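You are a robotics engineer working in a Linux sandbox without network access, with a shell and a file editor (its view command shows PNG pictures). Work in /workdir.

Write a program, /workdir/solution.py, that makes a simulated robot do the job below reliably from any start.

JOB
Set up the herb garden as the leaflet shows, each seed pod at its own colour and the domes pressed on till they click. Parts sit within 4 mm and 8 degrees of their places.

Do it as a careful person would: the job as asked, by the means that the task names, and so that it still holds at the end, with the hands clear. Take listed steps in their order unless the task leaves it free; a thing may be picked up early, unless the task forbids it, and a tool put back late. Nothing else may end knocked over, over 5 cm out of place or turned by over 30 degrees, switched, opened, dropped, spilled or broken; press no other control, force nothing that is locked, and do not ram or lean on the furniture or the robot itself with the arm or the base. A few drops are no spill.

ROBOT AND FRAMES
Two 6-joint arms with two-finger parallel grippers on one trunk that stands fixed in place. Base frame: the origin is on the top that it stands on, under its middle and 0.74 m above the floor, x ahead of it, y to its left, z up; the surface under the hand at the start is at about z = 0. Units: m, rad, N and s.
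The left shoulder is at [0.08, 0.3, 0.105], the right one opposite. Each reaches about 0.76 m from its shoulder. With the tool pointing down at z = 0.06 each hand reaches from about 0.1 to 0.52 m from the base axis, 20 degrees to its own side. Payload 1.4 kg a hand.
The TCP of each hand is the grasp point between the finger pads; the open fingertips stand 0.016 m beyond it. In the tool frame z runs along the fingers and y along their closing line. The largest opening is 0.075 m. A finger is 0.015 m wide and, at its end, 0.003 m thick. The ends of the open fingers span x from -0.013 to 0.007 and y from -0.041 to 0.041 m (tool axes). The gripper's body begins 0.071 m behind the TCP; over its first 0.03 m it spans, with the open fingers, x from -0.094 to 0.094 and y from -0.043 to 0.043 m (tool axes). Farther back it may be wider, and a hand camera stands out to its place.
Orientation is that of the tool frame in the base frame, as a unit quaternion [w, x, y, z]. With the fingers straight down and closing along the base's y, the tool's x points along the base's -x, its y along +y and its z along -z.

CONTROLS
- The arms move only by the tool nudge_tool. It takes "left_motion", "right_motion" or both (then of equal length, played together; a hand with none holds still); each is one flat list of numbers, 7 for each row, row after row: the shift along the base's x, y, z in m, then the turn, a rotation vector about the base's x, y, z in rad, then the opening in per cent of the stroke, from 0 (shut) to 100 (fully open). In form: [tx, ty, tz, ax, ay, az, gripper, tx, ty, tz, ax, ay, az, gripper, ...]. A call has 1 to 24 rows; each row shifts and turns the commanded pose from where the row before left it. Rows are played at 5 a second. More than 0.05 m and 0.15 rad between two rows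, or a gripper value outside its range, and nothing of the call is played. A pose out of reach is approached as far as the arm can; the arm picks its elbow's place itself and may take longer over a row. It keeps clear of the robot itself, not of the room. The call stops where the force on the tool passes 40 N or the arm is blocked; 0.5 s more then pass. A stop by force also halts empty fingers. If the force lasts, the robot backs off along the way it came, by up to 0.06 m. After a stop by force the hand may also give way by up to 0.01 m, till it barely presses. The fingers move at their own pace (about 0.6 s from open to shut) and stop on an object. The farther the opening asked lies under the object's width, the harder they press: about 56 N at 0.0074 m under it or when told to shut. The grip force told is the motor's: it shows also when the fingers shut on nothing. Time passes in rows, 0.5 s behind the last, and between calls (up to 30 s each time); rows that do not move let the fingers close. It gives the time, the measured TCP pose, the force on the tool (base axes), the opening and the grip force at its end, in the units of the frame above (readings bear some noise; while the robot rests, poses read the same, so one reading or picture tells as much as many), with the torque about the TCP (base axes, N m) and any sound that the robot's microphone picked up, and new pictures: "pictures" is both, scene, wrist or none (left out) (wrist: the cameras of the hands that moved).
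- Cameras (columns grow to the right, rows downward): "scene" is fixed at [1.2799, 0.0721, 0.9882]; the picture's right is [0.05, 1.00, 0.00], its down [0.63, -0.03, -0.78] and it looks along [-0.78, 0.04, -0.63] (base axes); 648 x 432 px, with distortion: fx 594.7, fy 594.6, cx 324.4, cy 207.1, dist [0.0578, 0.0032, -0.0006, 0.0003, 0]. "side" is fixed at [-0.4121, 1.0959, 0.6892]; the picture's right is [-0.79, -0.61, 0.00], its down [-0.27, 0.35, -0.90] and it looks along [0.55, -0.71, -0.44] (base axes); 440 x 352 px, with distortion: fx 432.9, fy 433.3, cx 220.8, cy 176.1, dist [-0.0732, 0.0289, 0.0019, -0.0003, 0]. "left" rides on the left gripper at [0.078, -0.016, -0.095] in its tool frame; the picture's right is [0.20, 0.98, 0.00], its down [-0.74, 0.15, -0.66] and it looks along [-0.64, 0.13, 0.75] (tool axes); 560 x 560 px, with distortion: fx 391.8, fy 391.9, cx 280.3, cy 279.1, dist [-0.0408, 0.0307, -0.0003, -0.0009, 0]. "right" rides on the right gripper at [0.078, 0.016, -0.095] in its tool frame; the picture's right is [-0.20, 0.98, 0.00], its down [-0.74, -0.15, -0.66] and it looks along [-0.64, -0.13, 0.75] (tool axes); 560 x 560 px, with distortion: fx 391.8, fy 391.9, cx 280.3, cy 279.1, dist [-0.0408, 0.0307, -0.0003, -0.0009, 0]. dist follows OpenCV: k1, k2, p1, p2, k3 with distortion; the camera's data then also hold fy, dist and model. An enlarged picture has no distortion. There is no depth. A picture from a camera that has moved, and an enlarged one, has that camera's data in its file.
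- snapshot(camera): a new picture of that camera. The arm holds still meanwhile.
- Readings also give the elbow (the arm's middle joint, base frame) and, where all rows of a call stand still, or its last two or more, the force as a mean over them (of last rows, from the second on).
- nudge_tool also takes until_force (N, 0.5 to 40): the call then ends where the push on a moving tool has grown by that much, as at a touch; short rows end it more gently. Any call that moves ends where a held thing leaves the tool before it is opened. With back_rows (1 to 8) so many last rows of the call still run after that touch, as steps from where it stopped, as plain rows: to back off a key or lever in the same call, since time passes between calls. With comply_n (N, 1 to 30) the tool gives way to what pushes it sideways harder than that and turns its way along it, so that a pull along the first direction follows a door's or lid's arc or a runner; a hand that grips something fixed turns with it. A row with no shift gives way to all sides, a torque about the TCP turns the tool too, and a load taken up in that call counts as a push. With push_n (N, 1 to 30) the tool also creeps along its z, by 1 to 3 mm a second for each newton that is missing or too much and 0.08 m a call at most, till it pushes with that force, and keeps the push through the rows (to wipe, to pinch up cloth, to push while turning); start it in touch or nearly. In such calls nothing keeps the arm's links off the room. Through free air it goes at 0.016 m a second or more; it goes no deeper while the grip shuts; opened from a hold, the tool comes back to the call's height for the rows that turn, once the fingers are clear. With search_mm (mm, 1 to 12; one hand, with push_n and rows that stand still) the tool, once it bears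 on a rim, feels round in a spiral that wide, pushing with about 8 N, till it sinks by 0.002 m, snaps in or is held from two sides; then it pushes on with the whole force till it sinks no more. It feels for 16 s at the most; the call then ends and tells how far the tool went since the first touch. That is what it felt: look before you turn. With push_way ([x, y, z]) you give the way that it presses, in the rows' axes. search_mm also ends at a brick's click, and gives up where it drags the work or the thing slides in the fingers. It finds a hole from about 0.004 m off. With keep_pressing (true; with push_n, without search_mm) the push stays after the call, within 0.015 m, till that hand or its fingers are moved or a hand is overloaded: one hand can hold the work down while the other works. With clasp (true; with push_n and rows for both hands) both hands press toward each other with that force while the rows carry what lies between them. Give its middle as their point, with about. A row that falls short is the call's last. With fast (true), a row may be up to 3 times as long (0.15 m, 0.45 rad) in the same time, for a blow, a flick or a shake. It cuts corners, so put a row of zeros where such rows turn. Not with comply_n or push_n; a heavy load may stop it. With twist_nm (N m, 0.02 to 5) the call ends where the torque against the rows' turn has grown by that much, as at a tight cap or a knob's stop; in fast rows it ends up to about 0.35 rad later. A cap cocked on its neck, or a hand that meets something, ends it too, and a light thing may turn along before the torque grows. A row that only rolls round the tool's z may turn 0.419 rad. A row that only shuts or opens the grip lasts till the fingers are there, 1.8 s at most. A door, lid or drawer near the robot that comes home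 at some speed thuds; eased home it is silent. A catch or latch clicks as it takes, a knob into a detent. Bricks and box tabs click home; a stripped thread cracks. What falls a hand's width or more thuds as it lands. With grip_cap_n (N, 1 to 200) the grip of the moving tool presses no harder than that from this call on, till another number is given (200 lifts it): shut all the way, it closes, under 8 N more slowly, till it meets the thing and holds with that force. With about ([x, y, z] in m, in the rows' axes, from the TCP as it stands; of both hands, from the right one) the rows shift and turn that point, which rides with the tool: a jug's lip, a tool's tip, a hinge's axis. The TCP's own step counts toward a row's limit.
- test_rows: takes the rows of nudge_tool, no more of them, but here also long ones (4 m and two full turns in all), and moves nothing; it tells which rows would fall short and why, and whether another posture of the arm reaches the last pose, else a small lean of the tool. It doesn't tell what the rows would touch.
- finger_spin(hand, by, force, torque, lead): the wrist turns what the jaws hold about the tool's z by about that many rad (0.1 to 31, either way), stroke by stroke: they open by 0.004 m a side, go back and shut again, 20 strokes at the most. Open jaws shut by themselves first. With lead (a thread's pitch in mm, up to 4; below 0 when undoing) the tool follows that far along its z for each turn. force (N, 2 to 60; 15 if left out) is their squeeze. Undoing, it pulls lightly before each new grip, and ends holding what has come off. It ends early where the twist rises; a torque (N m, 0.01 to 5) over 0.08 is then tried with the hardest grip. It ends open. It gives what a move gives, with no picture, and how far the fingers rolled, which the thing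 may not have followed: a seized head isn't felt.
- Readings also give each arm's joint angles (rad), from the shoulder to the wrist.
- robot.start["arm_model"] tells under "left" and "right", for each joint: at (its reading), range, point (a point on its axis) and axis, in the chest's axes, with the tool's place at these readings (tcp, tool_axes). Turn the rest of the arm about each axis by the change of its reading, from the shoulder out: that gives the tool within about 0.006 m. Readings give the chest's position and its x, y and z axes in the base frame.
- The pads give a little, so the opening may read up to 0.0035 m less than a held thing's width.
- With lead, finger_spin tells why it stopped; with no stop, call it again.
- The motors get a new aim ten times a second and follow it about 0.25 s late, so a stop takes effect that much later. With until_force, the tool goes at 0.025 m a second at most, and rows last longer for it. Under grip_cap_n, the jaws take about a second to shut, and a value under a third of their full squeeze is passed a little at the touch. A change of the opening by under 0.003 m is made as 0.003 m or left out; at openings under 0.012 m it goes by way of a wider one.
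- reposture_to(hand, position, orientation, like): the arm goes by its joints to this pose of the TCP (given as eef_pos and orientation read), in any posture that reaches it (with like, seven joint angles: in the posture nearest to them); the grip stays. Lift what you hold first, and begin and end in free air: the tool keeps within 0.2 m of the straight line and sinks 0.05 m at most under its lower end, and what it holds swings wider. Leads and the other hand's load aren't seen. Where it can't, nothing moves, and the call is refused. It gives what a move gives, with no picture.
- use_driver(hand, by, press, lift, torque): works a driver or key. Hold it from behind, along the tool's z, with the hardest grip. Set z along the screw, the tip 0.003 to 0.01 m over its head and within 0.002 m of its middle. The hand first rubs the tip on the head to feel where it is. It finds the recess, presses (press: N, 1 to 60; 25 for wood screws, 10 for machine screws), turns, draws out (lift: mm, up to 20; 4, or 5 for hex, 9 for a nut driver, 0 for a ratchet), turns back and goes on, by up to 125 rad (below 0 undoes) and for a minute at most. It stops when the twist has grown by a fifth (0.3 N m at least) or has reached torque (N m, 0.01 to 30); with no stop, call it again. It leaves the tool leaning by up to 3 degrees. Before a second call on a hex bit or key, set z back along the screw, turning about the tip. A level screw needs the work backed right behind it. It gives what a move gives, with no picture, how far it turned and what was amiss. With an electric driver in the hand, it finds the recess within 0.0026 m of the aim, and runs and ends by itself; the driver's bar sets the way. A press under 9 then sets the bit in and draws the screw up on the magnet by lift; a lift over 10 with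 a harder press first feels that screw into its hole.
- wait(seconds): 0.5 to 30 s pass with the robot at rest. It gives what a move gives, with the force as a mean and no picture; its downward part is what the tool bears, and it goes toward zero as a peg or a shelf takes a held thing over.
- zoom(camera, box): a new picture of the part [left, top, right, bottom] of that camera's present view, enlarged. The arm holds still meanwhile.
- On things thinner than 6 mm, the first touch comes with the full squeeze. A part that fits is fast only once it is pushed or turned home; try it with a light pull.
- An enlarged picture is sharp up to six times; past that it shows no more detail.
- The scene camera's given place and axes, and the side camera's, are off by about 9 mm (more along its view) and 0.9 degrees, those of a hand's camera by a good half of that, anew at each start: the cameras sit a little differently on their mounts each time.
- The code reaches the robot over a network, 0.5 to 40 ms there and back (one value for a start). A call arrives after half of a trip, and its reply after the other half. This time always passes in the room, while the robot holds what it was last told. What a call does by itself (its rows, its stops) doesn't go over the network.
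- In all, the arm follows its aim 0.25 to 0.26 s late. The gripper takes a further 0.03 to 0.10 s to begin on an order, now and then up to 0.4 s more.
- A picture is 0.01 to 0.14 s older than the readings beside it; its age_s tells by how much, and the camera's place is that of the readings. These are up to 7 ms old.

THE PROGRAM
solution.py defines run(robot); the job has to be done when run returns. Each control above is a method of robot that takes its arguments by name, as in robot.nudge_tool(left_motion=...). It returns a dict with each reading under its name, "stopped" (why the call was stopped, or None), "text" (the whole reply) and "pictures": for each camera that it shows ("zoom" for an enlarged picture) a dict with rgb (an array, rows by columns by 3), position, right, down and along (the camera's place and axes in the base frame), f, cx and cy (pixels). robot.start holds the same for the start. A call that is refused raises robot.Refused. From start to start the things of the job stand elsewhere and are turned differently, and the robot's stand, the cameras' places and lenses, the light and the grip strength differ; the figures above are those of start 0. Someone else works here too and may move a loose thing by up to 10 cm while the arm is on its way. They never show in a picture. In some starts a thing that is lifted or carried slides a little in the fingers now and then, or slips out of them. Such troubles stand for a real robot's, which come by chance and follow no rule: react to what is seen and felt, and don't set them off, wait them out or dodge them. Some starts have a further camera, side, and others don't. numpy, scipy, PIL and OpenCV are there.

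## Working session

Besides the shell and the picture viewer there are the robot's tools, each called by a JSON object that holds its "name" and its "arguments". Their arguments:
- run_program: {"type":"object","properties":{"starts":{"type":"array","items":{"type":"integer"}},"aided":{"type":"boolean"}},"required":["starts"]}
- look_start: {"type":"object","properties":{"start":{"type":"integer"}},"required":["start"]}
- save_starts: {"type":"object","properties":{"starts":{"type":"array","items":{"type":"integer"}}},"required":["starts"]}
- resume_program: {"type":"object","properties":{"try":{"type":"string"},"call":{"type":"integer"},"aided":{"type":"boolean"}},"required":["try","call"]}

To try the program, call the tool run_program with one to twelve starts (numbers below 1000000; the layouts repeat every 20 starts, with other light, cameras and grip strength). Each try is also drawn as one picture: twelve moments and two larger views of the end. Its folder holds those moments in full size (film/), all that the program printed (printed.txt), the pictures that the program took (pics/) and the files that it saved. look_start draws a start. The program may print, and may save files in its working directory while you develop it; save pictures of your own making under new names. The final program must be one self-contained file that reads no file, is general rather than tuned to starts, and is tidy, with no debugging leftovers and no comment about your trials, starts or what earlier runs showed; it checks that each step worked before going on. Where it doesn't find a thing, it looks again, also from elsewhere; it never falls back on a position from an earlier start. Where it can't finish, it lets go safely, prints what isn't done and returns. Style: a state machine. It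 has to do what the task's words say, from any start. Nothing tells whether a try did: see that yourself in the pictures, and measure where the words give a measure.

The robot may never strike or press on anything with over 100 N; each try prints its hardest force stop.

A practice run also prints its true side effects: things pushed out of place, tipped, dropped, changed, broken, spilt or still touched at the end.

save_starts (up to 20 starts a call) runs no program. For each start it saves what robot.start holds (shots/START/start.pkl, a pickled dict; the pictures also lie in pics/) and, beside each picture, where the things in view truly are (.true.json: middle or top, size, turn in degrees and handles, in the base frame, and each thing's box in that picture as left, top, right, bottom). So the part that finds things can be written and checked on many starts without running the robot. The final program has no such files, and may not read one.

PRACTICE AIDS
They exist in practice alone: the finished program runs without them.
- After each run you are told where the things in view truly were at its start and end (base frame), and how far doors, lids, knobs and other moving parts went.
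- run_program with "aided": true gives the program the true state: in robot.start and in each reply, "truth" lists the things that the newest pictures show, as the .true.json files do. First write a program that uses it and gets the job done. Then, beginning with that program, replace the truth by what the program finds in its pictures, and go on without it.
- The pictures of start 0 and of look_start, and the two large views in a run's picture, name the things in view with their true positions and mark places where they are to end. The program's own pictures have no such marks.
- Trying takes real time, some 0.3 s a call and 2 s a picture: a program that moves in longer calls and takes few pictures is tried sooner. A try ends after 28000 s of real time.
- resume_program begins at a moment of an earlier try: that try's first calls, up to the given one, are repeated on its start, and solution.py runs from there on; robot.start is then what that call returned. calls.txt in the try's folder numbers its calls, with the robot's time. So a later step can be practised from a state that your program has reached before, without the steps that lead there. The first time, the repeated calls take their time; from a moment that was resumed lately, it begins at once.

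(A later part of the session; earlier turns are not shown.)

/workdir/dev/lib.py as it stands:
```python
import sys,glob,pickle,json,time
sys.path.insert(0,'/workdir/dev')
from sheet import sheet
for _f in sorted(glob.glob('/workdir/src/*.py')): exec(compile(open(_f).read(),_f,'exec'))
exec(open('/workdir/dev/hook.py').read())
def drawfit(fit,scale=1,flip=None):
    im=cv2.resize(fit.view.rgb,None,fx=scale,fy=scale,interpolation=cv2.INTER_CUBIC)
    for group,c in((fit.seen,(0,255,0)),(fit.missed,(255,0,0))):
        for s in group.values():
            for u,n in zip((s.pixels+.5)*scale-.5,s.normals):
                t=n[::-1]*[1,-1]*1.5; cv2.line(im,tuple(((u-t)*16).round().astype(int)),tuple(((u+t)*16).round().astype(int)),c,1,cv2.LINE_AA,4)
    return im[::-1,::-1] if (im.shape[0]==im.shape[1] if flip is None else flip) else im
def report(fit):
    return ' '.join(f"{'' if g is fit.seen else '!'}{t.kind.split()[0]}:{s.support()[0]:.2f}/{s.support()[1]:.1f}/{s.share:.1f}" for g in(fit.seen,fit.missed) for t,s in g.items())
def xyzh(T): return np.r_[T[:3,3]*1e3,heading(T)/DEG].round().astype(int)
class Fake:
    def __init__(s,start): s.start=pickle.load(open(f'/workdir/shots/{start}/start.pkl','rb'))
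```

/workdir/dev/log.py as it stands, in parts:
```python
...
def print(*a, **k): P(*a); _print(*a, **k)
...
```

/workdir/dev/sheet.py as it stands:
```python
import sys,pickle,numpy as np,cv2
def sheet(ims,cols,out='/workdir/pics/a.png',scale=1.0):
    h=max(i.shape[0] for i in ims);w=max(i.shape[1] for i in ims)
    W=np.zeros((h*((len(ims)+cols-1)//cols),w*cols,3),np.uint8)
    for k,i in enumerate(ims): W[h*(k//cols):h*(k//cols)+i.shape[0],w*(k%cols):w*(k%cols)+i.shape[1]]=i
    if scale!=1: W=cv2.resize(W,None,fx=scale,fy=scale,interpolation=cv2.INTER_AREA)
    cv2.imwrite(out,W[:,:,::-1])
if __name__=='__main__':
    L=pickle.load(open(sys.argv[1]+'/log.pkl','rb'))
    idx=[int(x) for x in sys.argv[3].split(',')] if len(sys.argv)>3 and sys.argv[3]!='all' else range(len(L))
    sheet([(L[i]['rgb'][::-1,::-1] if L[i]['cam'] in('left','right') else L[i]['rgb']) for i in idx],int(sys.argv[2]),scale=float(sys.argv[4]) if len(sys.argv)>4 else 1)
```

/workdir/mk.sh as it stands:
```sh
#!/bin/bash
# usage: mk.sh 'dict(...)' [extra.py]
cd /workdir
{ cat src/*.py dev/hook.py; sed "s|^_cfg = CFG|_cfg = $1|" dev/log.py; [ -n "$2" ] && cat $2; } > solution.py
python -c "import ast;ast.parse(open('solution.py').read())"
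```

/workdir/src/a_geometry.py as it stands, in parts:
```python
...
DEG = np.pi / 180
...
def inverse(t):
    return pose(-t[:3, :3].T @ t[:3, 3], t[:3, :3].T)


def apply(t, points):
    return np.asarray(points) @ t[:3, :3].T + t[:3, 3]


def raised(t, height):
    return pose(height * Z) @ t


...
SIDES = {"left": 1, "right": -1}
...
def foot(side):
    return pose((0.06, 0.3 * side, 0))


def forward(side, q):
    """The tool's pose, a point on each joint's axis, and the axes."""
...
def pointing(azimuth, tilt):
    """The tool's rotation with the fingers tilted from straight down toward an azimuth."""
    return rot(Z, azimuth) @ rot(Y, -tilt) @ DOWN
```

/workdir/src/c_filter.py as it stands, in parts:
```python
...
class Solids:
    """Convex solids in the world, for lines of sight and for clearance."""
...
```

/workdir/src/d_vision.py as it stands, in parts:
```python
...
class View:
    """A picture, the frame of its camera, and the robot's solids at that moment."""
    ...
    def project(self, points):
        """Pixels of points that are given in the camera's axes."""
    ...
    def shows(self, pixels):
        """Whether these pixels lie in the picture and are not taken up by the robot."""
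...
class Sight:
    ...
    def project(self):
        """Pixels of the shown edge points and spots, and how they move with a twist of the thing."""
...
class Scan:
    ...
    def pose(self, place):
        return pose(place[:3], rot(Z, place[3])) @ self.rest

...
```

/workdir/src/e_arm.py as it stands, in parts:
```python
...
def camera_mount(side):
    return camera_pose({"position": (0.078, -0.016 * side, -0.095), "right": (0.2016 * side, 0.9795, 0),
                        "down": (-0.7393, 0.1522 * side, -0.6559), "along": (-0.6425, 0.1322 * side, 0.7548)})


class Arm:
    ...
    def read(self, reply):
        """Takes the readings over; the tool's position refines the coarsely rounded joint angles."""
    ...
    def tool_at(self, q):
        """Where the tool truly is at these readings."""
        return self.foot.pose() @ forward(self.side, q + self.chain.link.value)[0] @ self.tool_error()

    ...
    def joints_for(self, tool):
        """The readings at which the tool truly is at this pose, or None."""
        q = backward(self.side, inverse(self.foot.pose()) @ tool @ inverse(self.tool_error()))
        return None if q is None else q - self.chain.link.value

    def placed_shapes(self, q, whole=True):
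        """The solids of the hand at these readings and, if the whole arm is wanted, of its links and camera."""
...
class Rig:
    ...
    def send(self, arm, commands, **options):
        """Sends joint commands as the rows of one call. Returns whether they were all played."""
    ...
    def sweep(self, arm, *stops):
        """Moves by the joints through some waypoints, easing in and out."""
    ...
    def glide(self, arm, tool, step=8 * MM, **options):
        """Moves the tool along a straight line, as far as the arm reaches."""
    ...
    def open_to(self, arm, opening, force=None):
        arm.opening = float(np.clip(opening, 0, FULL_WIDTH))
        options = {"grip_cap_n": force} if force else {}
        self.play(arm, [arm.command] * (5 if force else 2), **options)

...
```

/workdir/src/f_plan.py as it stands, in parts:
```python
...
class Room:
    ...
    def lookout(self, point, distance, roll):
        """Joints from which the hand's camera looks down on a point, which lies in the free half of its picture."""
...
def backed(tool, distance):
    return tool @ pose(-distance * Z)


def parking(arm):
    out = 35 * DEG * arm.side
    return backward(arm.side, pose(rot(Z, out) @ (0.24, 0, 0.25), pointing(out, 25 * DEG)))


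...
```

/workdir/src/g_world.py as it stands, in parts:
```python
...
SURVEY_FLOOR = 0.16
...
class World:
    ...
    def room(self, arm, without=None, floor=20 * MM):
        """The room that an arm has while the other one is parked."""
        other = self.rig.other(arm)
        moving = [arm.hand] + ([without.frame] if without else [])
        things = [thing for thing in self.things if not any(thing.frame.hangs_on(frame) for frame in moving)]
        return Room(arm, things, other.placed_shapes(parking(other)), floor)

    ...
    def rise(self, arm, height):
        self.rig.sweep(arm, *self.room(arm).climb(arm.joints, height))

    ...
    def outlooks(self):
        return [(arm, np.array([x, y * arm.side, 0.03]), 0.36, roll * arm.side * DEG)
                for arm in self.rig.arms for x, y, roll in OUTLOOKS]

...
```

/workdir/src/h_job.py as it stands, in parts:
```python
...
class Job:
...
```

```bash
cd /workdir; cat > dev/creep.py <<'EOF'
exec(open('/workdir/dev/lib.py').read())
run=sys.argv[1]
calls=[l.split() for l in open(f'runs/{run}/calls.txt') if l[0].isdigit()]
snaps=[int(c[0]) for c in calls if c[-1] in('snapshot','zoom')]
js=[f for f in sorted(glob.glob(f'runs/{run}/pics/*.json')) if '/000_' not in f]
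print(len(snaps),len(js))
mot={json.loads(l)['n']:json.loads(l) for l in open(f'runs/{run}/mot.txt')}
for n,f in list(zip(snaps,js))[int(sys.argv[2]):int(sys.argv[3])]:
    d=json.load(open(f)); r=mot.get(n-1); nx=mot.get(n+1)
    if not r: continue
    side=SIDES[r['arm']]
    cam=lambda q:(foot(side)@forward(side,np.array(q))[0]@camera_mount(side))[:3,3]
    print(n,calls[n-1][1],r['by'],'pic-prev',(d['position']-cam(r['q']))*1e3, 'next-pic' ,(cam(nx['q'])-d['position'])*1e3 if nx and 'grip_cap_n' in nx['o'] else '')
EOF
python dev/creep.py 021_start14 28 52
```

```text
109 109
89 172.3 play follow pic-prev [0.6 0.1 0.2] next-pic 
92 176.7 play press pic-prev [0.3 0.  0.4] next-pic 
96 181.2 play follow pic-prev [ 0.4 -0.2  0.4] next-pic 
103 200.0 play follow pic-prev [ 0.3  1.2 -0.1] next-pic 
105 202.1 play follow pic-prev [0.3 1.  0.3] next-pic 
107 203.9 play follow pic-prev [0.4 1.3 0. ] next-pic [ 0.3 -0.4 -3.5]
109 206.5 play open_to pic-prev [0.2 0.9 0.2] next-pic 
111 208.0 play follow pic-prev [0.4 1.3 0.1] next-pic 
115 216.1 play follow pic-prev [ 0.5  1.4 -0.1] next-pic 
118 220.3 play follow pic-prev [ 0.3  1.3 -0. ] next-pic 
120 221.5 play follow pic-prev [0.5 1.3 0.1] next-pic 
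123 225.4 play follow pic-prev [ 0.5  1.4 -0.1] next-pic 
126 232.2 play press pic-prev [ 0.7  1.2 -0.3] next-pic 
130 236.3 play follow pic-prev [0.3 1.  0.3] next-pic 
136 254.3 play follow pic-prev [ 0.8 -0.2  0.2] next-pic 
138 256.2 play follow pic-prev [ 1.  -0.3  0.3] next-pic [-1.3 -0.  -4. ]
140 258.8 play open_to pic-prev [0.7 0.  0.4] next-pic 
149 280.8 play follow pic-prev [ 0.1  1.1 -0.1] next-pic 
155 298.8 play follow pic-prev [ 0.8 -0.1  0.3] next-pic 
157 300.9 play follow pic-prev [ 0.8 -0.2  0.5] next-pic 
159 302.9 play follow pic-prev [ 0.9 -0.1  0.4] next-pic [-0.9 -0.5 -4.9]
161 305.4 play open_to pic-prev [ 0.7 -0.2  0.3] next-pic 
163 306.8 play follow pic-prev [0.7 0.1 0.3] next-pic 
167 315.1 play follow pic-prev [ 1.2 -0.1  0.4] next-pic 
```

```bash
cd /workdir; cat > dev/x3.py <<'EOF'

def extra(job):
    rig, w = job.rig, job.world
    arm = rig.arms[0]
    w.rise(arm, 0.2)
    def pos(r): return np.array(r['left_eef_pos']) * 1e3
    for k, (x, y) in enumerate([(0.38, 0.0), (0.33, 0.2)]):
      top = pose((x, y, 0.19), pointing(-0.5, 0.45))
      for mode in ('wait', 'rows', 'grip', 'tail'):
        arm.opening = 0.056
        rig.sweep(arm, arm.joints_for(raised(top, 0.02)))
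        rig.sweep(arm, arm.joints_for(top))
        goal = backed(top, -0.04)
        rig.glide(arm, goal)
        p = pos(rig.reply); out = [(arm.hand.pose() - goal)[:3, 3] * 1e3]
        for j in range(3):
            if mode == 'wait': r = rig.robot.wait(seconds=0.5); arm.read(r)
            elif mode == 'rows': rig.send(arm, [arm.command]); r = rig.reply
            elif mode == 'tail': rig.send(arm, [arm.command] * 5); r = rig.reply
            else: rig.open_to(arm, (0.03, 0.056, 0.03)[j], 7); r = rig.reply
            out.append(pos(r) - p); p = pos(r)
        print(mode, *out)
    return True
EOF
./mk.sh "dict()" dev/x3.py
```

```text
(no output)
```

{"name": "run_program", "arguments": {"starts": [14]}}

```text
start 14: the program ran to its end; ended at 81 s after 49 calls; force stops 0; side effects: none; picture: runs/022_start14/film.png
truly, at the start (base frame, m): herb garden tank middle [0.346, 0.149, 0.053], turned -92.0 degrees; water pump middle [0.463, -0.06, 0.043], turned -90.0 degrees; growing deck middle [0.324, 0.36, 0.03], turned 0.0 degrees; water gauge middle [0.463, -0.15, 0.039], turned -90.0 degrees; net pot middle [0.385, -0.042, 0.033], turned -90.0 degrees; basil seed pod middle [0.309, -0.166, 0.036], turned -90.0 degrees; net pot middle [0.385, -0.104, 0.033], turned -90.0 degrees; thyme seed pod middle [0.309, -0.042, 0.036], turned -90.0 degrees; net pot middle [0.385, -0.166, 0.033], turned -90.0 degrees; dill seed pod middle [0.309, -0.228, 0.036], turned -90.0 degrees; net pot middle [0.385, -0.228, 0.033], turned -90.0 degrees; chive seed pod middle [0.309, -0.104, 0.036], turned -90.0 degrees; lamp post middle [0.463, -0.228, 0.077], turned -90.0 degrees; grow lamp middle [0.325, 0.494, 0.033], turned 180.0 degrees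; pod dome middle [0.235, -0.042, 0.037], turned -90.0 degrees; pod dome middle [0.235, -0.104, 0.037], turned -90.0 degrees
truly, at the end (base frame, m): herb garden tank middle [0.346, 0.149, 0.053], turned -92.0 degrees; water pump middle [0.463, -0.06, 0.043], turned -90.0 degrees; growing deck middle [0.324, 0.36, 0.03], turned 0.0 degrees; water gauge middle [0.463, -0.15, 0.039], turned -90.0 degrees; net pot middle [0.385, -0.042, 0.033], turned -90.0 degrees; basil seed pod middle [0.309, -0.166, 0.036], turned -90.0 degrees; net pot middle [0.385, -0.104, 0.033], turned -90.0 degrees; thyme seed pod middle [0.309, -0.042, 0.036], turned -90.0 degrees; net pot middle [0.385, -0.166, 0.033], turned -90.0 degrees; dill seed pod middle [0.309, -0.228, 0.036], turned -90.0 degrees; net pot middle [0.385, -0.228, 0.033], turned -90.0 degrees; chive seed pod middle [0.309, -0.104, 0.036], turned -90.0 degrees; lamp post middle [0.463, -0.228, 0.077], turned -90.0 degrees; grow lamp middle [0.325, 0.494, 0.033], turned 180.0 degrees; pod dome middle [0.235, -0.042, 0.037], turned -90.0 degrees; pod dome middle [0.235, -0.104, 0.037], turned -90.0 degrees
wait [-0.5  0.9 -0. ] [0.  0.1 0. ] [ 0.   0.  -0.1] [ 0.   0.1 -0.1]
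rows [0.5 1.6 0.6] [ 0.   0.1 -0.1] [ 0.1  0.  -0.1] [0. 0. 0.]
grip [-0.3  0.7 -1. ] [ 1.3 -0.1 -4.2] [ 0.   0.1 -0.1] [ 0.1  0.1 -0.1]
tail [-0.1 -0.  -2.6] [0.  0.1 0.1] [ 0.1  0.1 -0.1] [ 0.1  0.  -0.1]
wait [-0.4 -2.8 -3.1] [-0.1  0.  -0.1] [0. 0. 0.] [ 0.   0.  -0.1]
rows [ 1.  -1.4 -4. ] [-0.1  0.  -0.1] [0. 0. 0.] [ 0.   0.  -0.1]
grip [ 1.1 -0.7 -3.1] [ 1.2 -0.2 -2.3] [ 0.   0.3 -0.1] [-0.4 -0.8 -0.8]
tail [ 0.4  0.7 -4.1] [ 0.   0.  -0.1] [-0.1  0.  -0.1] [-0.1  0.  -0.2]
```

```bash
cd /workdir; cat > dev/x3.py <<'EOF'

def extra(job):
    rig, w = job.rig, job.world
    arm = rig.arms[0]
    w.rise(arm, 0.2)
    def pos(r): return np.array(r['left_eef_pos']) * 1e3
    for k, (x, y) in enumerate([(0.38, 0.0), (0.33, 0.2)]):
      top = pose((x, y, 0.19), pointing(-0.5, 0.45))
      for mode, d in (('close', 'z'), ('cap', 'z'), ('open', 'z'), ('grip', 'up'), ('grip', 'y'), ('nolead', 'z'), ('nolead', 'up'), ('nolead', 'y'), ('nolead', 'z')):
        arm.opening = 0.056
        rig.sweep(arm, arm.joints_for(raised(top, 0.02 if d != 'up' else -0.04)))
        rig.sweep(arm, arm.joints_for(raised(top, 0 if d != 'up' else -0.03)))
        goal = {'z': backed(top, -0.04), 'up': top, 'y': pose((0, 0.03, 0)) @ top}[d]
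        rig.glide(arm, goal)
        p = pos(rig.reply); out = ['lead', (arm.tool_at(arm.command) - arm.hand.pose())[:3, 3] * 1e3, 'moves']
        if mode == 'nolead':
            rig.send(arm, [arm.joints]); out.append(pos(rig.reply) - p); p = pos(rig.reply)
        for j in range(2):
            if mode == 'close': rig.open_to(arm, (0.03, 0.056)[j])
            elif mode == 'open': rig.open_to(arm, (0.07, 0.056)[j])
            elif mode == 'cap': rig.open_to(arm, 0.056, 7)
            else: rig.open_to(arm, (0.03, 0.056)[j], 7)
            out.append(pos(rig.reply) - p); p = pos(rig.reply)
        print(mode, d, *out)
    return True
EOF
./mk.sh "dict()" dev/x3.py
```

```text
(no output)
```

{"name": "run_program", "arguments": {"starts": [14]}}

```text
start 14: the program ran to its end; ended at 170 s after 99 calls; force stops 0; side effects: none; picture: runs/023_start14/film.png
truly, at the start (base frame, m): herb garden tank middle [0.346, 0.149, 0.053], turned -92.0 degrees; water pump middle [0.463, -0.06, 0.043], turned -90.0 degrees; growing deck middle [0.324, 0.36, 0.03], turned 0.0 degrees; water gauge middle [0.463, -0.15, 0.039], turned -90.0 degrees; net pot middle [0.385, -0.042, 0.033], turned -90.0 degrees; basil seed pod middle [0.309, -0.166, 0.036], turned -90.0 degrees; net pot middle [0.385, -0.104, 0.033], turned -90.0 degrees; thyme seed pod middle [0.309, -0.042, 0.036], turned -90.0 degrees; net pot middle [0.385, -0.166, 0.033], turned -90.0 degrees; dill seed pod middle [0.309, -0.228, 0.036], turned -90.0 degrees; net pot middle [0.385, -0.228, 0.033], turned -90.0 degrees; chive seed pod middle [0.309, -0.104, 0.036], turned -90.0 degrees; lamp post middle [0.463, -0.228, 0.077], turned -90.0 degrees; grow lamp middle [0.325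, 0.494, 0.033], turned 180.0 degrees; pod dome middle [0.235, -0.042, 0.037], turned -90.0 degrees; pod dome middle [0.235, -0.104, 0.037], turned -90.0 degrees
truly, at the end (base frame, m): herb garden tank middle [0.346, 0.149, 0.053], turned -92.0 degrees; water pump middle [0.463, -0.06, 0.043], turned -90.0 degrees; growing deck middle [0.324, 0.36, 0.03], turned 0.0 degrees; water gauge middle [0.463, -0.15, 0.039], turned -90.0 degrees; net pot middle [0.385, -0.042, 0.033], turned -90.0 degrees; basil seed pod middle [0.309, -0.166, 0.036], turned -90.0 degrees; net pot middle [0.385, -0.104, 0.033], turned -90.0 degrees; thyme seed pod middle [0.309, -0.042, 0.036], turned -90.0 degrees; net pot middle [0.385, -0.166, 0.033], turned -90.0 degrees; dill seed pod middle [0.309, -0.228, 0.036], turned -90.0 degrees; net pot middle [0.385, -0.228, 0.033], turned -90.0 degrees; chive seed pod middle [0.309, -0.104, 0.036], turned -90.0 degrees; lamp post middle [0.463, -0.228, 0.077], turned -90.0 degrees; grow lamp middle [0.325, 0.494, 0.033], turned 180.0 degrees; pod dome middle [0.235, -0.042, 0.037], turned -90.0 degrees; pod dome middle [0.235, -0.104, 0.037], turned -90.0 degrees
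close z lead [ 1.6  0.5 -9.1] moves [-0.1  0.4 -2.7] [ 0.  -0.4 -0.4]
cap z lead [ 1.5  0.7 -9.2] moves [ 0.   0.1 -0.2] [ 0.   0.  -0.2]
open z lead [ 1.4  0.5 -9.4] moves [ 0.1  0.1 -2. ] [ 0.4 -0.1  0.1]
grip up lead [ 2.1  0.9 -4.2] moves [ 0.1 -0.2  0. ] [-0.4 -0.3  0.2]
grip y lead [-0.1  2.   3.9] moves [-0.4  0.4  0.2] [-0.1  0.   0. ]
nolead z lead [ 1.4  0.7 -8.9] moves [-0.5  0.4  0.2] [ 0.7 -0.1 -1.2] [ 0.2 -0.5  1.4]
nolead up lead [ 2.1  1.  -4.2] moves [-1.1  0.   0.1] [ 0.3 -0.4  1.3] [-0.1 -0.2  0. ]
nolead y lead [0.3 2.1 3.7] moves [-0.5 -0.4 -0.5] [0.4 0.4 0.1] [0.1 0.  0.1]
nolead z lead [ 1.4  0.4 -9.4] moves [ 0.4 -0.7 -1. ] [-1.7  0.8 -0.6] [ 0.  -0.1  0.1]
close z lead [ 0.2 -1.  -6.1] moves [ 0.8  0.1 -3.4] [-0.1 -0.3  0. ]
cap z lead [-0.1 -0.8 -5.7] moves [-0.1  0.  -0.1] [-0.1  0.  -0.1]
open z lead [-0.3 -0.7 -6.3] moves [ 0.2  0.4 -0.4] [ 0.1 -0.1 -0.7]
grip up lead [ 1.5  0.2 -1.5] moves [0.2 0.3 0.2] [0.1 0.1 0.1]
grip y lead [-4.2  1.4  0.9] moves [-3.1  1.  -0.3] [0.  0.  0.1]
nolead z lead [ 0.  -0.7 -6. ] moves [-1.   0.3 -0.1] [ 0.  -0.1  0.1] [0.1 0.1 0.1]
nolead up lead [ 1.2 -0.  -1.9] moves [0.1 0.1 0.3] [-0.2 -0.5  0.2] [0.1 0.  0. ]
nolead y lead [-4.2  1.4  0.7] moves [ 0.1 -0.1 -0.1] [ 0.  -0.2 -0.2] [0.1 0.1 0. ]
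nolead z lead [ 0.2 -0.7 -6.1] moves [0.  0.3 0.2] [-0.2  0.   0.1] [ 0.1 -0.2  0. ]
```

```bash
cd /workdir; for s in 25 46 7 8 12; do echo "== $s"; awk '/^INSERT.*dome/{print prev; f=1} /^(CHOOSE|FIND|CARRY)/{f=0} f{print} {prev=$0}' runs/021_start$s/log.txt | grep -v '^settle\|grip_c\|^RELEASE\|^INSERT\|^CHECK' | sed -e 's/hand \[[^]]*\]//' -e 's/!! the left tool went since the first touch:/went/;s/!! the right tool went since the first touch:/went/' -e 's/!! stopped in row \([0-9]*\).* F /STOP\1 F /' -e 's/stopped in row 5 ([a-z]* hand)://' -e 's/tank:[0-9/c]* //' | awk '/^PRESS/{p=1; next} p&&/^@/&&!q{next} /push_n=(10|16|21|26)/{q=1} p&&/until_/{next} /^@/&&q{p=0;q=0} {print}' | cut -c1-150 | head -44; done
```

```text
== 25
@403 pot:41/6 dome:87/9  seat [-0.4 -0.4 15.2 0.6 0.1 0.2]
#404 until_=12 F [4 0 1] w 45.6 g 8 z 106.0
#405 push_n=5 F [2 0 8] w 45.6 g 7 z 100.3
@406 pot:44/6 dome:81/5  seat [ 0.6 -1.1 -0.4 -1.7 -0.6 -0.1]
@410 pot:52/6 dome:78/7  seat [ 0.2 -0.3 1. -1.2 -1. -0.1]
#418 push_n=10 F [ 2 1 14] w 0.0 g 15 z 135.2
#419 push_n=16 !! heard: snap F [ 0 0 18] w 0.0 g 15 z 133.7
@422 pot:46/6 dome:86/8  seat [-0. 0.1 0.7 0.1 -0.8 -0.1]
@443 pot:38/5 dome:82/9  seat [ 0.8 -0.2 16.3 -0.2 -0.5 0.3]
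#444 until_=12 F [1 0 9] w 46.6 g 10 z 111.8
#445 push_n=5 F [ 0 0 11] w 46.6 g 11 z 111.7
@446 pot:38/5 dome:78/8  seat [-0.1 -0.2 9.6 -0.4 -0.9 -0.2]
#447 push_n=8 search=4 went [0.0004, 0.0005, -0.007]  it sank and bears again, or is held from two sides; the command F [-1 1 -1] w 47.2 g 10 z 105.5
@449 pot:38/5 dome:83/5  seat [ 3.4 -2.2 3.8 -2.2 -7.6 -0.9]
@452 pot:46/5 dome:87/6  seat [ -1.1 1.6 7.8 -1. -13.1 -0.7]
#461 push_n=10 F [ 0 -2 12] w 0.0 g 25 z 138.8
#462 push_n=16 F [ 0 0 18] w 0.0 g 24 z 138.3
#463 push_n=21 F [-2 0 23] w 0.0 g 24 z 136.6
#464 push_n=26 F [-3 1 28] w 0.0 g 25 z 133.8
@468 pot:44/5 dome:85/10  seat [ -1.4 1. 8.9 -3. -12.4 -1. ]
#476 push_n=10 F [ 2 0 13] w 0.0 g 25 z 138.8
#477 push_n=16 F [ 0 1 18] w 0.0 g 24 z 138.3
#478 push_n=21 F [ 0 2 23] w 0.0 g 25 z 136.6
#479 push_n=26 F [-3 2 28] w 0.0 g 25 z 133.8
@483 pot:40/5 dome:84/10  seat [ -1.2 0.8 8.7 -4.2 -11.2 -1.1]
#491 push_n=10 F [ 1 1 12] w 0.0 g 25 z 138.6
#492 push_n=16 F [ 0 0 19] w 0.0 g 25 z 138.2
#493 push_n=21 F [-2 1 22] w 0.0 g 24 z 136.5
#494 push_n=26 F [-1 1 27] w 0.0 g 24 z 133.7
@498 pot:39/5 dome:84/10  seat [ -0.9 0.4 8.6 -4.4 -11.1 -1.1]
@516 pot:40/6 dome:84/9  seat [ 0.4 -0.2 16.7 -0. -0. 0.4]
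#517 until_=12 F [2 0 3] w 47.0 g 8 z 102.0
#518 push_n=5 F [3 0 8] w 47.0 g 8 z 101.6
@519 pot:46/6 dome:82/6  seat [ 0.3 -0.4 0.7 0.9 0.1 -0.1]
@523 pot:50/6 dome:79/8  seat [-0.3 0.1 2. 1.6 0.2 -0.1]
#532 push_n=10 F [ 2 1 14] w 0.0 g 29 z 135.5
#533 push_n=16 F [ 3 2 19] w 0.0 g 29 z 135.0
#534 push_n=21 !! heard: snap F [ 0 1 23] w 0.0 g 29 z 133.4
@538 pot:48/6 dome:87/8  seat [-0.5 0.3 1.6 2.1 1.2 -0.1]
@562 pot:46/5 dome:80/9  seat [-1.1 1. 15.1 0.2 0.3 0.2]
#563 until_=12 F [0 0 3] w 47.2 g 6 z 101.5
#564 push_n=5 F [ 2 -1 9] w 47.2 g 6 z 99.0
@565 pot:48/5 dome:71/6  seat [ 0.7 -1.2 0. 0.2 -0.6 -0. ]
@569 pot:38/5 dome:89/8  seat [-0.4 0.6 1.3 0.8 -1.3 -0.1]
== 46
@395 pot:43/6 dome:87/9  seat [ 0.1 0.7 17.8 -0.2 -0. 0.1]
#396 until_=12 F [1 2 2] w 45.8 g 6 z 109.4
#397 push_n=5 F [ 3 -1 8] w 45.8 g 6 z 105.9
@398 pot:42/6 dome:76/6  seat [ 0.3 -1. -0.4 0. -0.3 -0. ]
@402 pot:46/6 dome:86/7  seat [ 0.2 -0.3 0.7 -0.1 0.1 -0. ]
#411 push_n=10 F [ 2 0 14] w 0.0 g 44 z 134.8
#412 push_n=16 !! heard: snap F [ 1 1 19] w 0.0 g 44 z 133.3
@415 pot:43/6 dome:88/7  seat [-0.1 0.1 0.3 -0.4 0.3 -0. ]
@431 pot:43/6 dome:81/9  seat [-0. -0.1 17.5 0.3 -0.3 -0.1]
#432 until_=12 STOP5 F [-2 0 -1] w 47.1 g 8 z 109.3
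#434 push_n=5 F [ 3 -1 7] w 47.1 g 8 z 108.5
@435 pot:35/6 dome:77/8  seat [ 0.5 -0.7 8.8 0.2 -0.5 -0.1]
#436 push_n=8 search=4 went [0.0019, 0.0, -0.0187]  it sank and bears again, or is held from two sides; the commanded F [-1 -1 0] w 46.8 g 7 z 89.5
@438 pot:45/5 dome:67/7  seat [ -2.2 1.4 8.1 -14.8 -7.6 -0.2]
@467 dome:88/9  seat [ 0.6 -0.8 10.5 -0.1 0.2 0.1]
#468 until_=12 F [ 2 2 22] w 46.1 g 9 z 35.4
#469 push_n=5 F [-2 11 9] w 45.9 g 8 z 36.4
@474 dome:63/10  seat [-1.2 3.6 8.3 4.2 -4.2 0.2]
== 7
@424 pot:43/6 dome:92/9  seat [-0.9 -0.6 17.5 0. 0.3 0.2]
#425 until_=12 F [3 1 9] w 45.6 g 10 z 109.1
#426 push_n=5 F [3 1 9] w 45.6 g 10 z 108.8
@427 pot:46/6 dome:92/8  seat [ 0.5 -0.1 8.5 -0.3 0.3 0.1]
#428 push_n=8 search=4 went [-0.0033, -0.0023, -0.007]  it sank and bears again, or is held from two sides; the comma F [-3 1 -2] w 46.3 g 10 z 102.6
@430 pot:44/5 dome:91/6  seat [-0.8 1.7 7.8 -3. 2. 0.2]
@440 pot:45/6 dome:91/9  seat [ 1.8 -0.4 16.7 0.1 -0.1 0.2]
#441 until_=12 F [ 4 -1 4] w 46.1 g 9 z 97.3
#442 push_n=5 F [ 5 -2 9] w 46.1 g 9 z 96.7
@443 pot:48/5 dome:95/6  seat [ 0.7 -0.4 6. 0.8 -5.6 -0.3]
#444 push_n=8 search=4 went [-0.0008, -0.0005, -0.0025] F [ 5 0 12] w 45.8 g 8 z 94.2
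@445 pot:47/5 dome:85/7  seat [ 0.3 0. 6.6 -2.2 -6.3 -1.2]
@450 pot:49/6 dome:73/10  seat [-0.1 1.2 8.5 -2.8 -5.3 -1.2]
#459 push_n=10 F [ 2 0 13] w 0.0 g 13 z 137.1
#460 push_n=16 !! heard: snap F [-1 1 18] w 0.0 g 14 z 135.5
@463 pot:47/6c30 dome:66/10  seat [ 0.2 1.6 7.6 -7.4 -1.2 -1.3]
@494 pot:33/6 dome:94/9  seat [ 0.4 1.5 17.6 -0.3 -0.8 0.2]
#495 until_=12 F [ 2 -2 7] w 45.6 g 9 z 111.6
#496 push_n=5 F [ 3 -4 8] w 45.6 g 9 z 101.1
@497 pot:45/5c24 dome:88/6  seat [ 1.4 -1.8 -2.4 -5.3 -0.7 -0.3]
@501 dome:89/6 !pot:45/6c8  seat [ 0.9 -0.8 -1. -4.9 -2.3 -0.4]
RECOVER n=501 t=853 dome !! Unseen ['pot']
@522 pot:35/6 dome:90/9  seat [-0.1 0.1 16. 0.2 0.4 -0.1]
#523 until_=12 F [4 0 2] w 46.8 g 11 z 106.0
#524 push_n=5 F [ 6 -2 8] w 46.8 g 11 z 101.6
@525 pot:47/6c30 dome:86/6  seat [ 0.3 -0.5 0.1 -0.2 -1. 0. ]
@529 pot:48/6c20 dome:89/7  seat [-0.1 -0.3 1.4 0.5 -0.7 -0. ]
RECOVER n=534 t=899 dome !! Unseen ['pot']
#573 push_n=5 F [ 4 -1 10] w 47.0 g 11 z 103.5
#587 push_n=10 F [ 3 0 13] w 0.0 g 7 z 137.5
#588 push_n=16 !! heard: snap F [-1 1 19] w 0.0 g 8 z 136.1
@591 pot:48/6c23 dome:92/7  seat [-0.1 0.2 -4. 2.1 0.2 -0.2]
@614 pot:48/6 dome:88/8  seat [ 0.6 -0.6 18.6 -0.3 -0. 0.2]
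#615 until_=12 F [2 1 2] w 45.6 g 9 z 104.1
#616 push_n=5 F [ 4 -1 8] w 45.6 g 9 z 102.1
@617 pot:49/5c27 dome:87/5  seat [ 0.6 -1.4 0. -0.3 -0.1 0.1]
@621 pot:45/6 dome:86/8  seat [-0.2 -0.1 1.3 0.5 0. 0.1]
#631 push_n=10 F [ 0 2 12] w 0.0 g 40 z 137.3
#632 push_n=16 !! heard: snap F [ 0 5 18] w 0.0 g 40 z 135.4
@635 pot:44/8c28 dome:87/7  seat [ 0. -0.6 0.9 -0.4 0.8 0.1]
== 8
@369 pot:43/6 dome:81/9  seat [-0.6 -0.1 17.2 0.2 0.3 -0. ]
#370 until_=12 F [4 1 2] w 45.7 g 9 z 103.5
#371 push_n=5 F [5 1 7] w 45.7 g 9 z 100.2
@372 pot:50/6 dome:74/6  seat [ 0.2 -0.6 0.3 -0.9 0. 0.3]
@376 pot:45/6 dome:78/7  seat [ 0. -0.5 1. -0.6 -0.3 0.3]
#385 push_n=10 F [ 0 0 13] w 0.0 g 13 z 131.5
#386 push_n=16 !! heard: snap F [-2 1 17] w 0.0 g 13 z 130.3
@390 pot:46/6 dome:83/8  seat [ 0. -0.2 0.5 0.4 -0.5 0.3]
@411 pot:33/6 dome:83/8  seat [-0.2 0.7 15.9 0.1 0.2 0.3]
#412 until_=12 F [1 0 2] w 45.7 g 8 z 99.4
#413 push_n=5 F [4 0 8] w 45.7 g 9 z 97.4
@414 pot:44/5 dome:88/5  seat [ 0.5 -1.2 0.1 -0.3 -0.4 -0.3]
@418 pot:45/6 dome:88/6  seat [ 0.2 -0.3 1. 0.2 -0.6 -0.3]
#427 push_n=10 F [ 3 0 14] w 0.0 g 38 z 132.5
#428 push_n=16 !! heard: snap F [ 0 0 18] w 0.0 g 39 z 131.2
@432 pot:45/6 dome:84/8  seat [-0.2 -0.1 0.7 1.1 0.5 -0.3]
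@452 pot:46/5 dome:66/9  seat [-0.8 0.1 17.7 -0. 0.2 0.3]
#453 until_=12 F [1 0 4] w 45.7 g 9 z 100.4
#454 push_n=5 F [ 2 -1 9] w 45.7 g 10 z 99.5
@455 pot:48/5 dome:75/5  seat [ 0.5 -1.2 -0.3 -0.3 -0.6 -0.2]
@459 pot:44/6 dome:73/7  seat [ 0.7 -0.1 0.7 -0.2 -1.3 -0.2]
#468 push_n=10 F [ 1 0 12] w 0.0 g 16 z 132.6
#469 push_n=16 !! heard: snap F [ 1 1 17] w 0.0 g 16 z 130.7
@473 pot:51/6 dome:89/7  seat [ 0.6 0.5 1.3 0.6 -1.5 -0.2]
@495 pot:44/6 dome:81/9  seat [ 0.4 0.1 19.5 -0.2 0.2 0.2]
#496 until_=12 STOP6 F [-2 -4 -3] w 45.7 g 10 z 126.3
#498 push_n=5 F [2 6 9] w 45.7 g 9 z 125.5
@499 pot:38/6 dome:71/8  seat [ 1.3 -0.5 10. -1.3 -0.1 0.1]
#500 push_n=8 search=4 went [0.0032, 0.0035, -0.0103]  it sank and bears again, or is held from two sides; the comm F [1 0 1] w 45.9 g 10 z 116.7
@502 pot:51/5 dome:58/4  seat [ 2. -3.8 6.3 -4.2 -1.1 0.2]
@509 pot:50/6 dome:79/9  seat [-0.4 0.2 16.4 0. 0.3 -0.4]
#510 until_=12 F [5 6 5] w 45.9 g 10 z 117.2
#511 push_n=5 F [3 5 8] w 45.9 g 10 z 116.7
@512 pot:51/5 dome:67/7  seat [ 0.3 0.1 9.8 -1.7 -0.6 0.3]
#513 push_n=8 search=4 went [0.0013, 0.0016, -0.006] F [-5 -8 11] w 46.0 g 10 z 105.5
@514 pot:50/5c25 dome:80/3  seat [ 0.1 -4.1 1.5 -5.1 -0.1 0.3]
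@519 pot:42/6 dome:72/7  seat [ 0.2 0.4 1.6 -0.5 -0.2 0.5]
#530 push_n=10 F [ 0 -2 10] w 0.0 g 16 z 133.1
#531 push_n=16 !! heard: snap F [-1 -1 18] w 0.0 g 16 z 131.2
@534 pot:45/6 dome:85/7  seat [ 0.3 -0. 1.2 0.3 -1.1 0.5]
== 12
@426 pot:47/6 dome:87/9  seat [ 0.3 -0.4 17.5 -0.1 -0.2 0.2]
#427 until_=12 STOP5 F [-3 1 -1] w 45.5 g 8 z 109.7
#429 push_n=5 F [0 1 7] w 45.5 g 8 z 109.0
@430 pot:46/6 dome:80/9  seat [-0.4 0. 9.1 -0.1 -0.6 0. ]
#431 push_n=8 search=4 went [0.0007, -0.0013, -0.0101] F [ 3 -1 11] w 46.0 g 10 z 98.3
@432 pot:52/5 dome:67/7  seat [-0.9 1.3 6.7 0.1 -5.5 0.4]
@442 pot:39/6 dome:90/9  seat [-0.2 0.1 15.1 0.4 0.2 0.2]
#443 until_=12 F [5 0 3] w 46.0 g 10 z 98.8
#444 push_n=5 F [3 1 6] w 45.8 g 9 z 95.7
@445 pot:45/6 dome:77/6  seat [-0. 0.1 4.6 -1.6 -0.7 -0.4]
#446 push_n=8 search=4 went [0.0017, 0.0006, -0.0034] F [-4 1 12] w 45.5 g 8 z 91.8
@447 pot:46/5 dome:76/6  seat [-0.2 0.7 2.2 -1.9 -0.3 -0.6]
@452 pot:34/6 dome:83/8  seat [-0.9 2.5 2.7 -0.9 -0.2 -0.5]
#461 push_n=10 F [ 2 0 12] w 0.0 g 20 z 134.3
#462 push_n=16 !! heard: snap F [ 1 0 19] w 0.0 g 20 z 132.9
@466 pot:41/6 dome:90/7  seat [-1.1 2.1 1.5 0.8 0.5 -0.5]
@485 pot:42/6 dome:82/9  seat [ 0.2 0.2 18. -0.1 0. -0.1]
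#486 until_=12 F [2 1 4] w 46.6 g 11 z 103.7
#487 push_n=5 F [3 0 9] w 46.6 g 12 z 103.2
@488 pot:45/5 dome:89/5  seat [ 0.2 -0.3 7.8 -17.4 -8.8 0. ]
#489 push_n=8 search=4 went [-0.0029, 0.0005, -0.0143]  it sank and bears again, or is held from two sides; the comma F [0 0 0] w 46.2 g 9 z 89.0
@491 pot:35/5 dome:75/3  seat [ -4.1 1.7 1.7 -19. -6.9 -0.9]
@494 dome:84/7 !pot:29/6  seat [ -2.3 4.6 7.3 -25.8 -4.3 -1.9]
RECOVER n=494 t=857 dome !! Unseen ['pot']
```

```bash
cd /workdir; cat > dev/cover.py <<'EOF'
exec(open('/workdir/dev/lib.py').read())
OUTLOOKS=eval(sys.argv[1]) if len(sys.argv)>1 else OUTLOOKS
job=Job(Fake(0)); w=job.world
xs=np.arange(.14,.56,.03); ys=np.arange(.66,-.40,-.03)
G=np.array([(x,y,.035) for x in xs[::-1] for y in ys]); cnt=np.zeros(len(G),int)
for a in w.rig.arms: a.chain.joints=parking(a)
for arm,pt,d,roll in w.outlooks():
    q=w.room(arm,floor=SURVEY_FLOOR).lookout(pt,d,roll)
    if q is None: print('none',arm.name,pt); continue
    arm.chain.joints=q
    sol=Solids([p for e in w.rig.arms for p in e.placed_shapes(e.joints,e is not arm)])
    v=View(job.rig.robot.start['pictures'][arm.name],arm.camera,sol)
    ok=np.ones(len(G),bool)
    for dx in np.array([(1,0,0),(-1,0,0),(0,1,0),(0,-1,0)])*.02:
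        s=apply(inverse(arm.camera.pose()),G+dx); ok&=(s[:,2]>.05)&v.shows(v.project(s))&(np.linalg.norm(s,axis=1)<.55)
    cnt+=ok; print(arm.name,pt[:2]*100,round(roll/DEG),'cam',(arm.camera.pose()[:3,3]*100).round(),'q',(q/DEG).round(),ok.sum()); arm.chain.joints=parking(arm)
print('    ',''.join('%-8d'%round(y*100) for y in ys[::4]))
for x,r in zip(xs[::-1],cnt.reshape(len(xs),-1)): print('%.2f'%x,' '.join(str(c) if c else '.' for c in r))
EOF
python dev/cover.py; python dev/cover.py "((0.33, 0.47, 90), (0.4, 0.2, 0), (0.24,0.24,-90), (0.28, 0.11, -90), (0.36, -0.06, -60))"
```

```text
left [33. 47.] 90 cam [19. 52. 30.] q [-31. -13.  98.  79.  90. -88.] 100
left [36. 20.] 0 cam [18. 24. 27.] q [ 20. -10.  96.  80.  91.   2.] 108
left [28. 11.] -90 cam [17.  6. 31.] q [ 39. -15.  99.  81.  90.  88.] 96
left [36. -6.] -60 cam [14. -1. 31.] q [54.  4. 78. 74. 91. 63.] 129
right [ 33. -47.] -90 cam [ 19. -52.  30.] q [-31. -13.  98.  79.  90. -88.] 35
right [ 36. -20.] 0 cam [ 18. -24.  27.] q [ 20. -10.  96.  80.  91.   2.] 104
right [ 28. -11.] 90 cam [17. -6. 31.] q [ 39. -15.  99.  81.  90.  88.] 95
right [36.  6.] 60 cam [14.  1. 31.] q [54.  4. 78. 74. 91. 63.] 128
     66      54      42      30      18      6       -6      -18     -30     
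0.56 . . 1 1 1 1 . 1 1 1 . 1 . . 1 1 1 1 1 4 4 2 2 2 4 4 2 1 1 1 1 . . 1 . 1
0.53 . . 1 1 1 1 . . 1 1 2 1 1 . 2 2 1 1 2 4 3 2 2 2 3 4 2 1 1 2 2 . 1 1 2 1
0.50 . . 1 1 1 1 . . 1 2 2 1 1 1 2 2 1 1 2 4 3 3 2 3 3 4 2 1 1 2 2 1 1 1 2 2
0.47 . . 1 1 1 1 1 . 1 2 2 3 2 1 3 2 2 1 2 3 4 3 4 3 4 3 2 1 2 2 3 1 2 3 2 2
0.44 . 1 1 1 1 1 1 1 1 2 2 3 3 3 3 3 2 2 2 2 3 4 6 4 3 2 2 2 2 3 3 3 3 3 2 2
0.41 . 1 1 1 1 1 1 1 1 2 2 3 3 4 4 4 3 2 1 1 2 6 6 6 2 1 1 2 3 4 4 4 3 3 2 2
0.38 . . 1 1 1 1 1 1 1 1 2 2 4 4 3 4 4 4 2 2 3 4 6 4 3 2 2 4 4 4 3 4 4 2 2 1
0.35 . . . 1 1 1 1 1 1 1 2 2 2 2 3 3 4 4 4 4 4 4 6 4 4 4 4 4 4 3 3 2 2 2 2 1
0.32 . . . . 1 1 1 1 1 1 . 2 2 2 2 2 3 4 4 4 4 4 2 4 4 4 4 4 3 2 2 2 2 1 . 1
0.29 . . . . . 1 1 1 1 . . . . 1 2 2 2 2 4 4 4 3 2 3 4 4 4 2 2 2 2 1 . . . .
0.26 . . . . . 1 1 1 1 . . . . . . 1 1 1 1 2 3 2 2 2 3 2 1 1 1 1 . . . . . .
0.23 . . . . . . 1 1 1 1 1 1 1 . . . 1 1 1 1 2 1 2 1 2 1 1 1 1 . . . 1 1 1 1
0.20 . . . . . . . 1 1 1 . . . . . 1 1 1 1 1 . . . . . 1 1 1 1 1 . . . . . 1
0.17 . . . . . . . . . . . 1 1 1 1 1 1 1 1 1 . . . . . 1 1 1 1 1 1 1 1 1 . .
0.14 . . . . . . . . . . . . . . . 1 1 1 1 . . . . . . . 1 1 1 1 . . . . . .
left [33. 47.] 90 cam [19. 52. 30.] q [-31. -13.  98.  79.  90. -88.] 100
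left [40. 20.] 0 cam [16. 24. 30.] q [ 20. -15.  92.  83.  91.   3.] 120
none left [0.2 0.2 0. ]
left [28. 11.] -90 cam [17.  6. 31.] q [ 39. -15.  99.  81.  90.  88.] 96
left [36. -6.] -60 cam [14. -1. 31.] q [54.  4. 78. 74. 91. 63.] 129
right [ 33. -47.] -90 cam [ 19. -52.  30.] q [-31. -13.  98.  79.  90. -88.] 35
right [ 40. -20.] 0 cam [ 16. -24.  30.] q [ 20. -15.  92.  83.  91.   3.] 113
none right [ 0.2 -0.2  0. ]
right [ 28. -11.] 90 cam [17. -6. 31.] q [ 39. -15.  99.  81.  90.  88.] 95
right [36.  6.] 60 cam [14.  1. 31.] q [54.  4. 78. 74. 91. 63.] 128
     66      54      42      30      18      6       -6      -18     -30     
0.56 . . 1 1 1 1 1 1 1 1 . 1 . 1 1 1 1 1 1 4 3 2 2 2 3 4 2 1 1 1 1 1 . 1 . 1
0.53 . . 1 1 1 1 . 1 1 1 2 1 1 1 2 2 1 1 2 4 3 2 2 2 3 4 2 1 1 2 2 1 1 1 2 1
0.50 . . 1 1 1 1 . 1 1 2 2 2 2 2 2 2 1 1 2 2 4 4 3 4 4 2 2 1 1 2 2 2 2 2 2 2
0.47 . . 1 1 1 1 1 . 2 2 2 3 3 2 3 2 2 1 2 3 4 4 6 4 4 3 2 1 2 2 3 2 3 3 2 2
0.44 . 1 1 1 1 1 1 1 2 2 2 3 3 3 3 3 2 2 2 2 3 5 6 5 4 2 2 2 2 3 3 3 3 3 2 2
0.41 . 1 1 1 1 1 1 1 1 2 2 3 3 4 4 4 3 2 2 2 3 6 6 6 3 2 2 2 3 4 4 4 3 3 2 2
0.38 . . 1 1 1 1 1 1 1 2 2 2 4 4 3 4 4 4 2 3 3 4 6 4 3 3 2 4 4 4 3 4 4 2 2 2
0.35 . . . 1 1 1 1 1 1 1 2 2 2 2 3 3 4 4 4 4 4 4 6 4 4 4 4 4 4 3 3 2 2 2 2 1
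0.32 . . . . 1 1 1 1 1 1 1 2 2 2 2 2 3 4 4 4 4 4 2 4 4 4 4 4 3 2 2 2 2 1 1 1
0.29 . . . . . 1 1 1 1 . . . . . 1 1 1 1 3 3 3 3 2 3 3 3 3 1 1 1 1 . . . . .
0.26 . . . . . 1 1 1 1 . . . . . . 1 1 1 1 2 3 2 2 2 3 2 1 1 1 1 . . . . . .
0.23 . . . . . . 1 1 1 1 1 1 1 . . . 1 1 1 1 2 1 2 1 2 1 1 1 1 . . . 1 1 1 1
0.20 . . . . . . . 1 1 1 . . . . . 1 1 1 1 1 . . . . . 1 1 1 1 1 . . . . . 1
0.17 . . . . . . . . . . . 1 1 1 1 1 1 1 1 1 . . . . . 1 1 1 1 1 1 1 1 1 . .
0.14 . . . . . . . . . . . . . . . 1 1 1 1 . . . . . . . 1 1 1 1 . . . . . .
```

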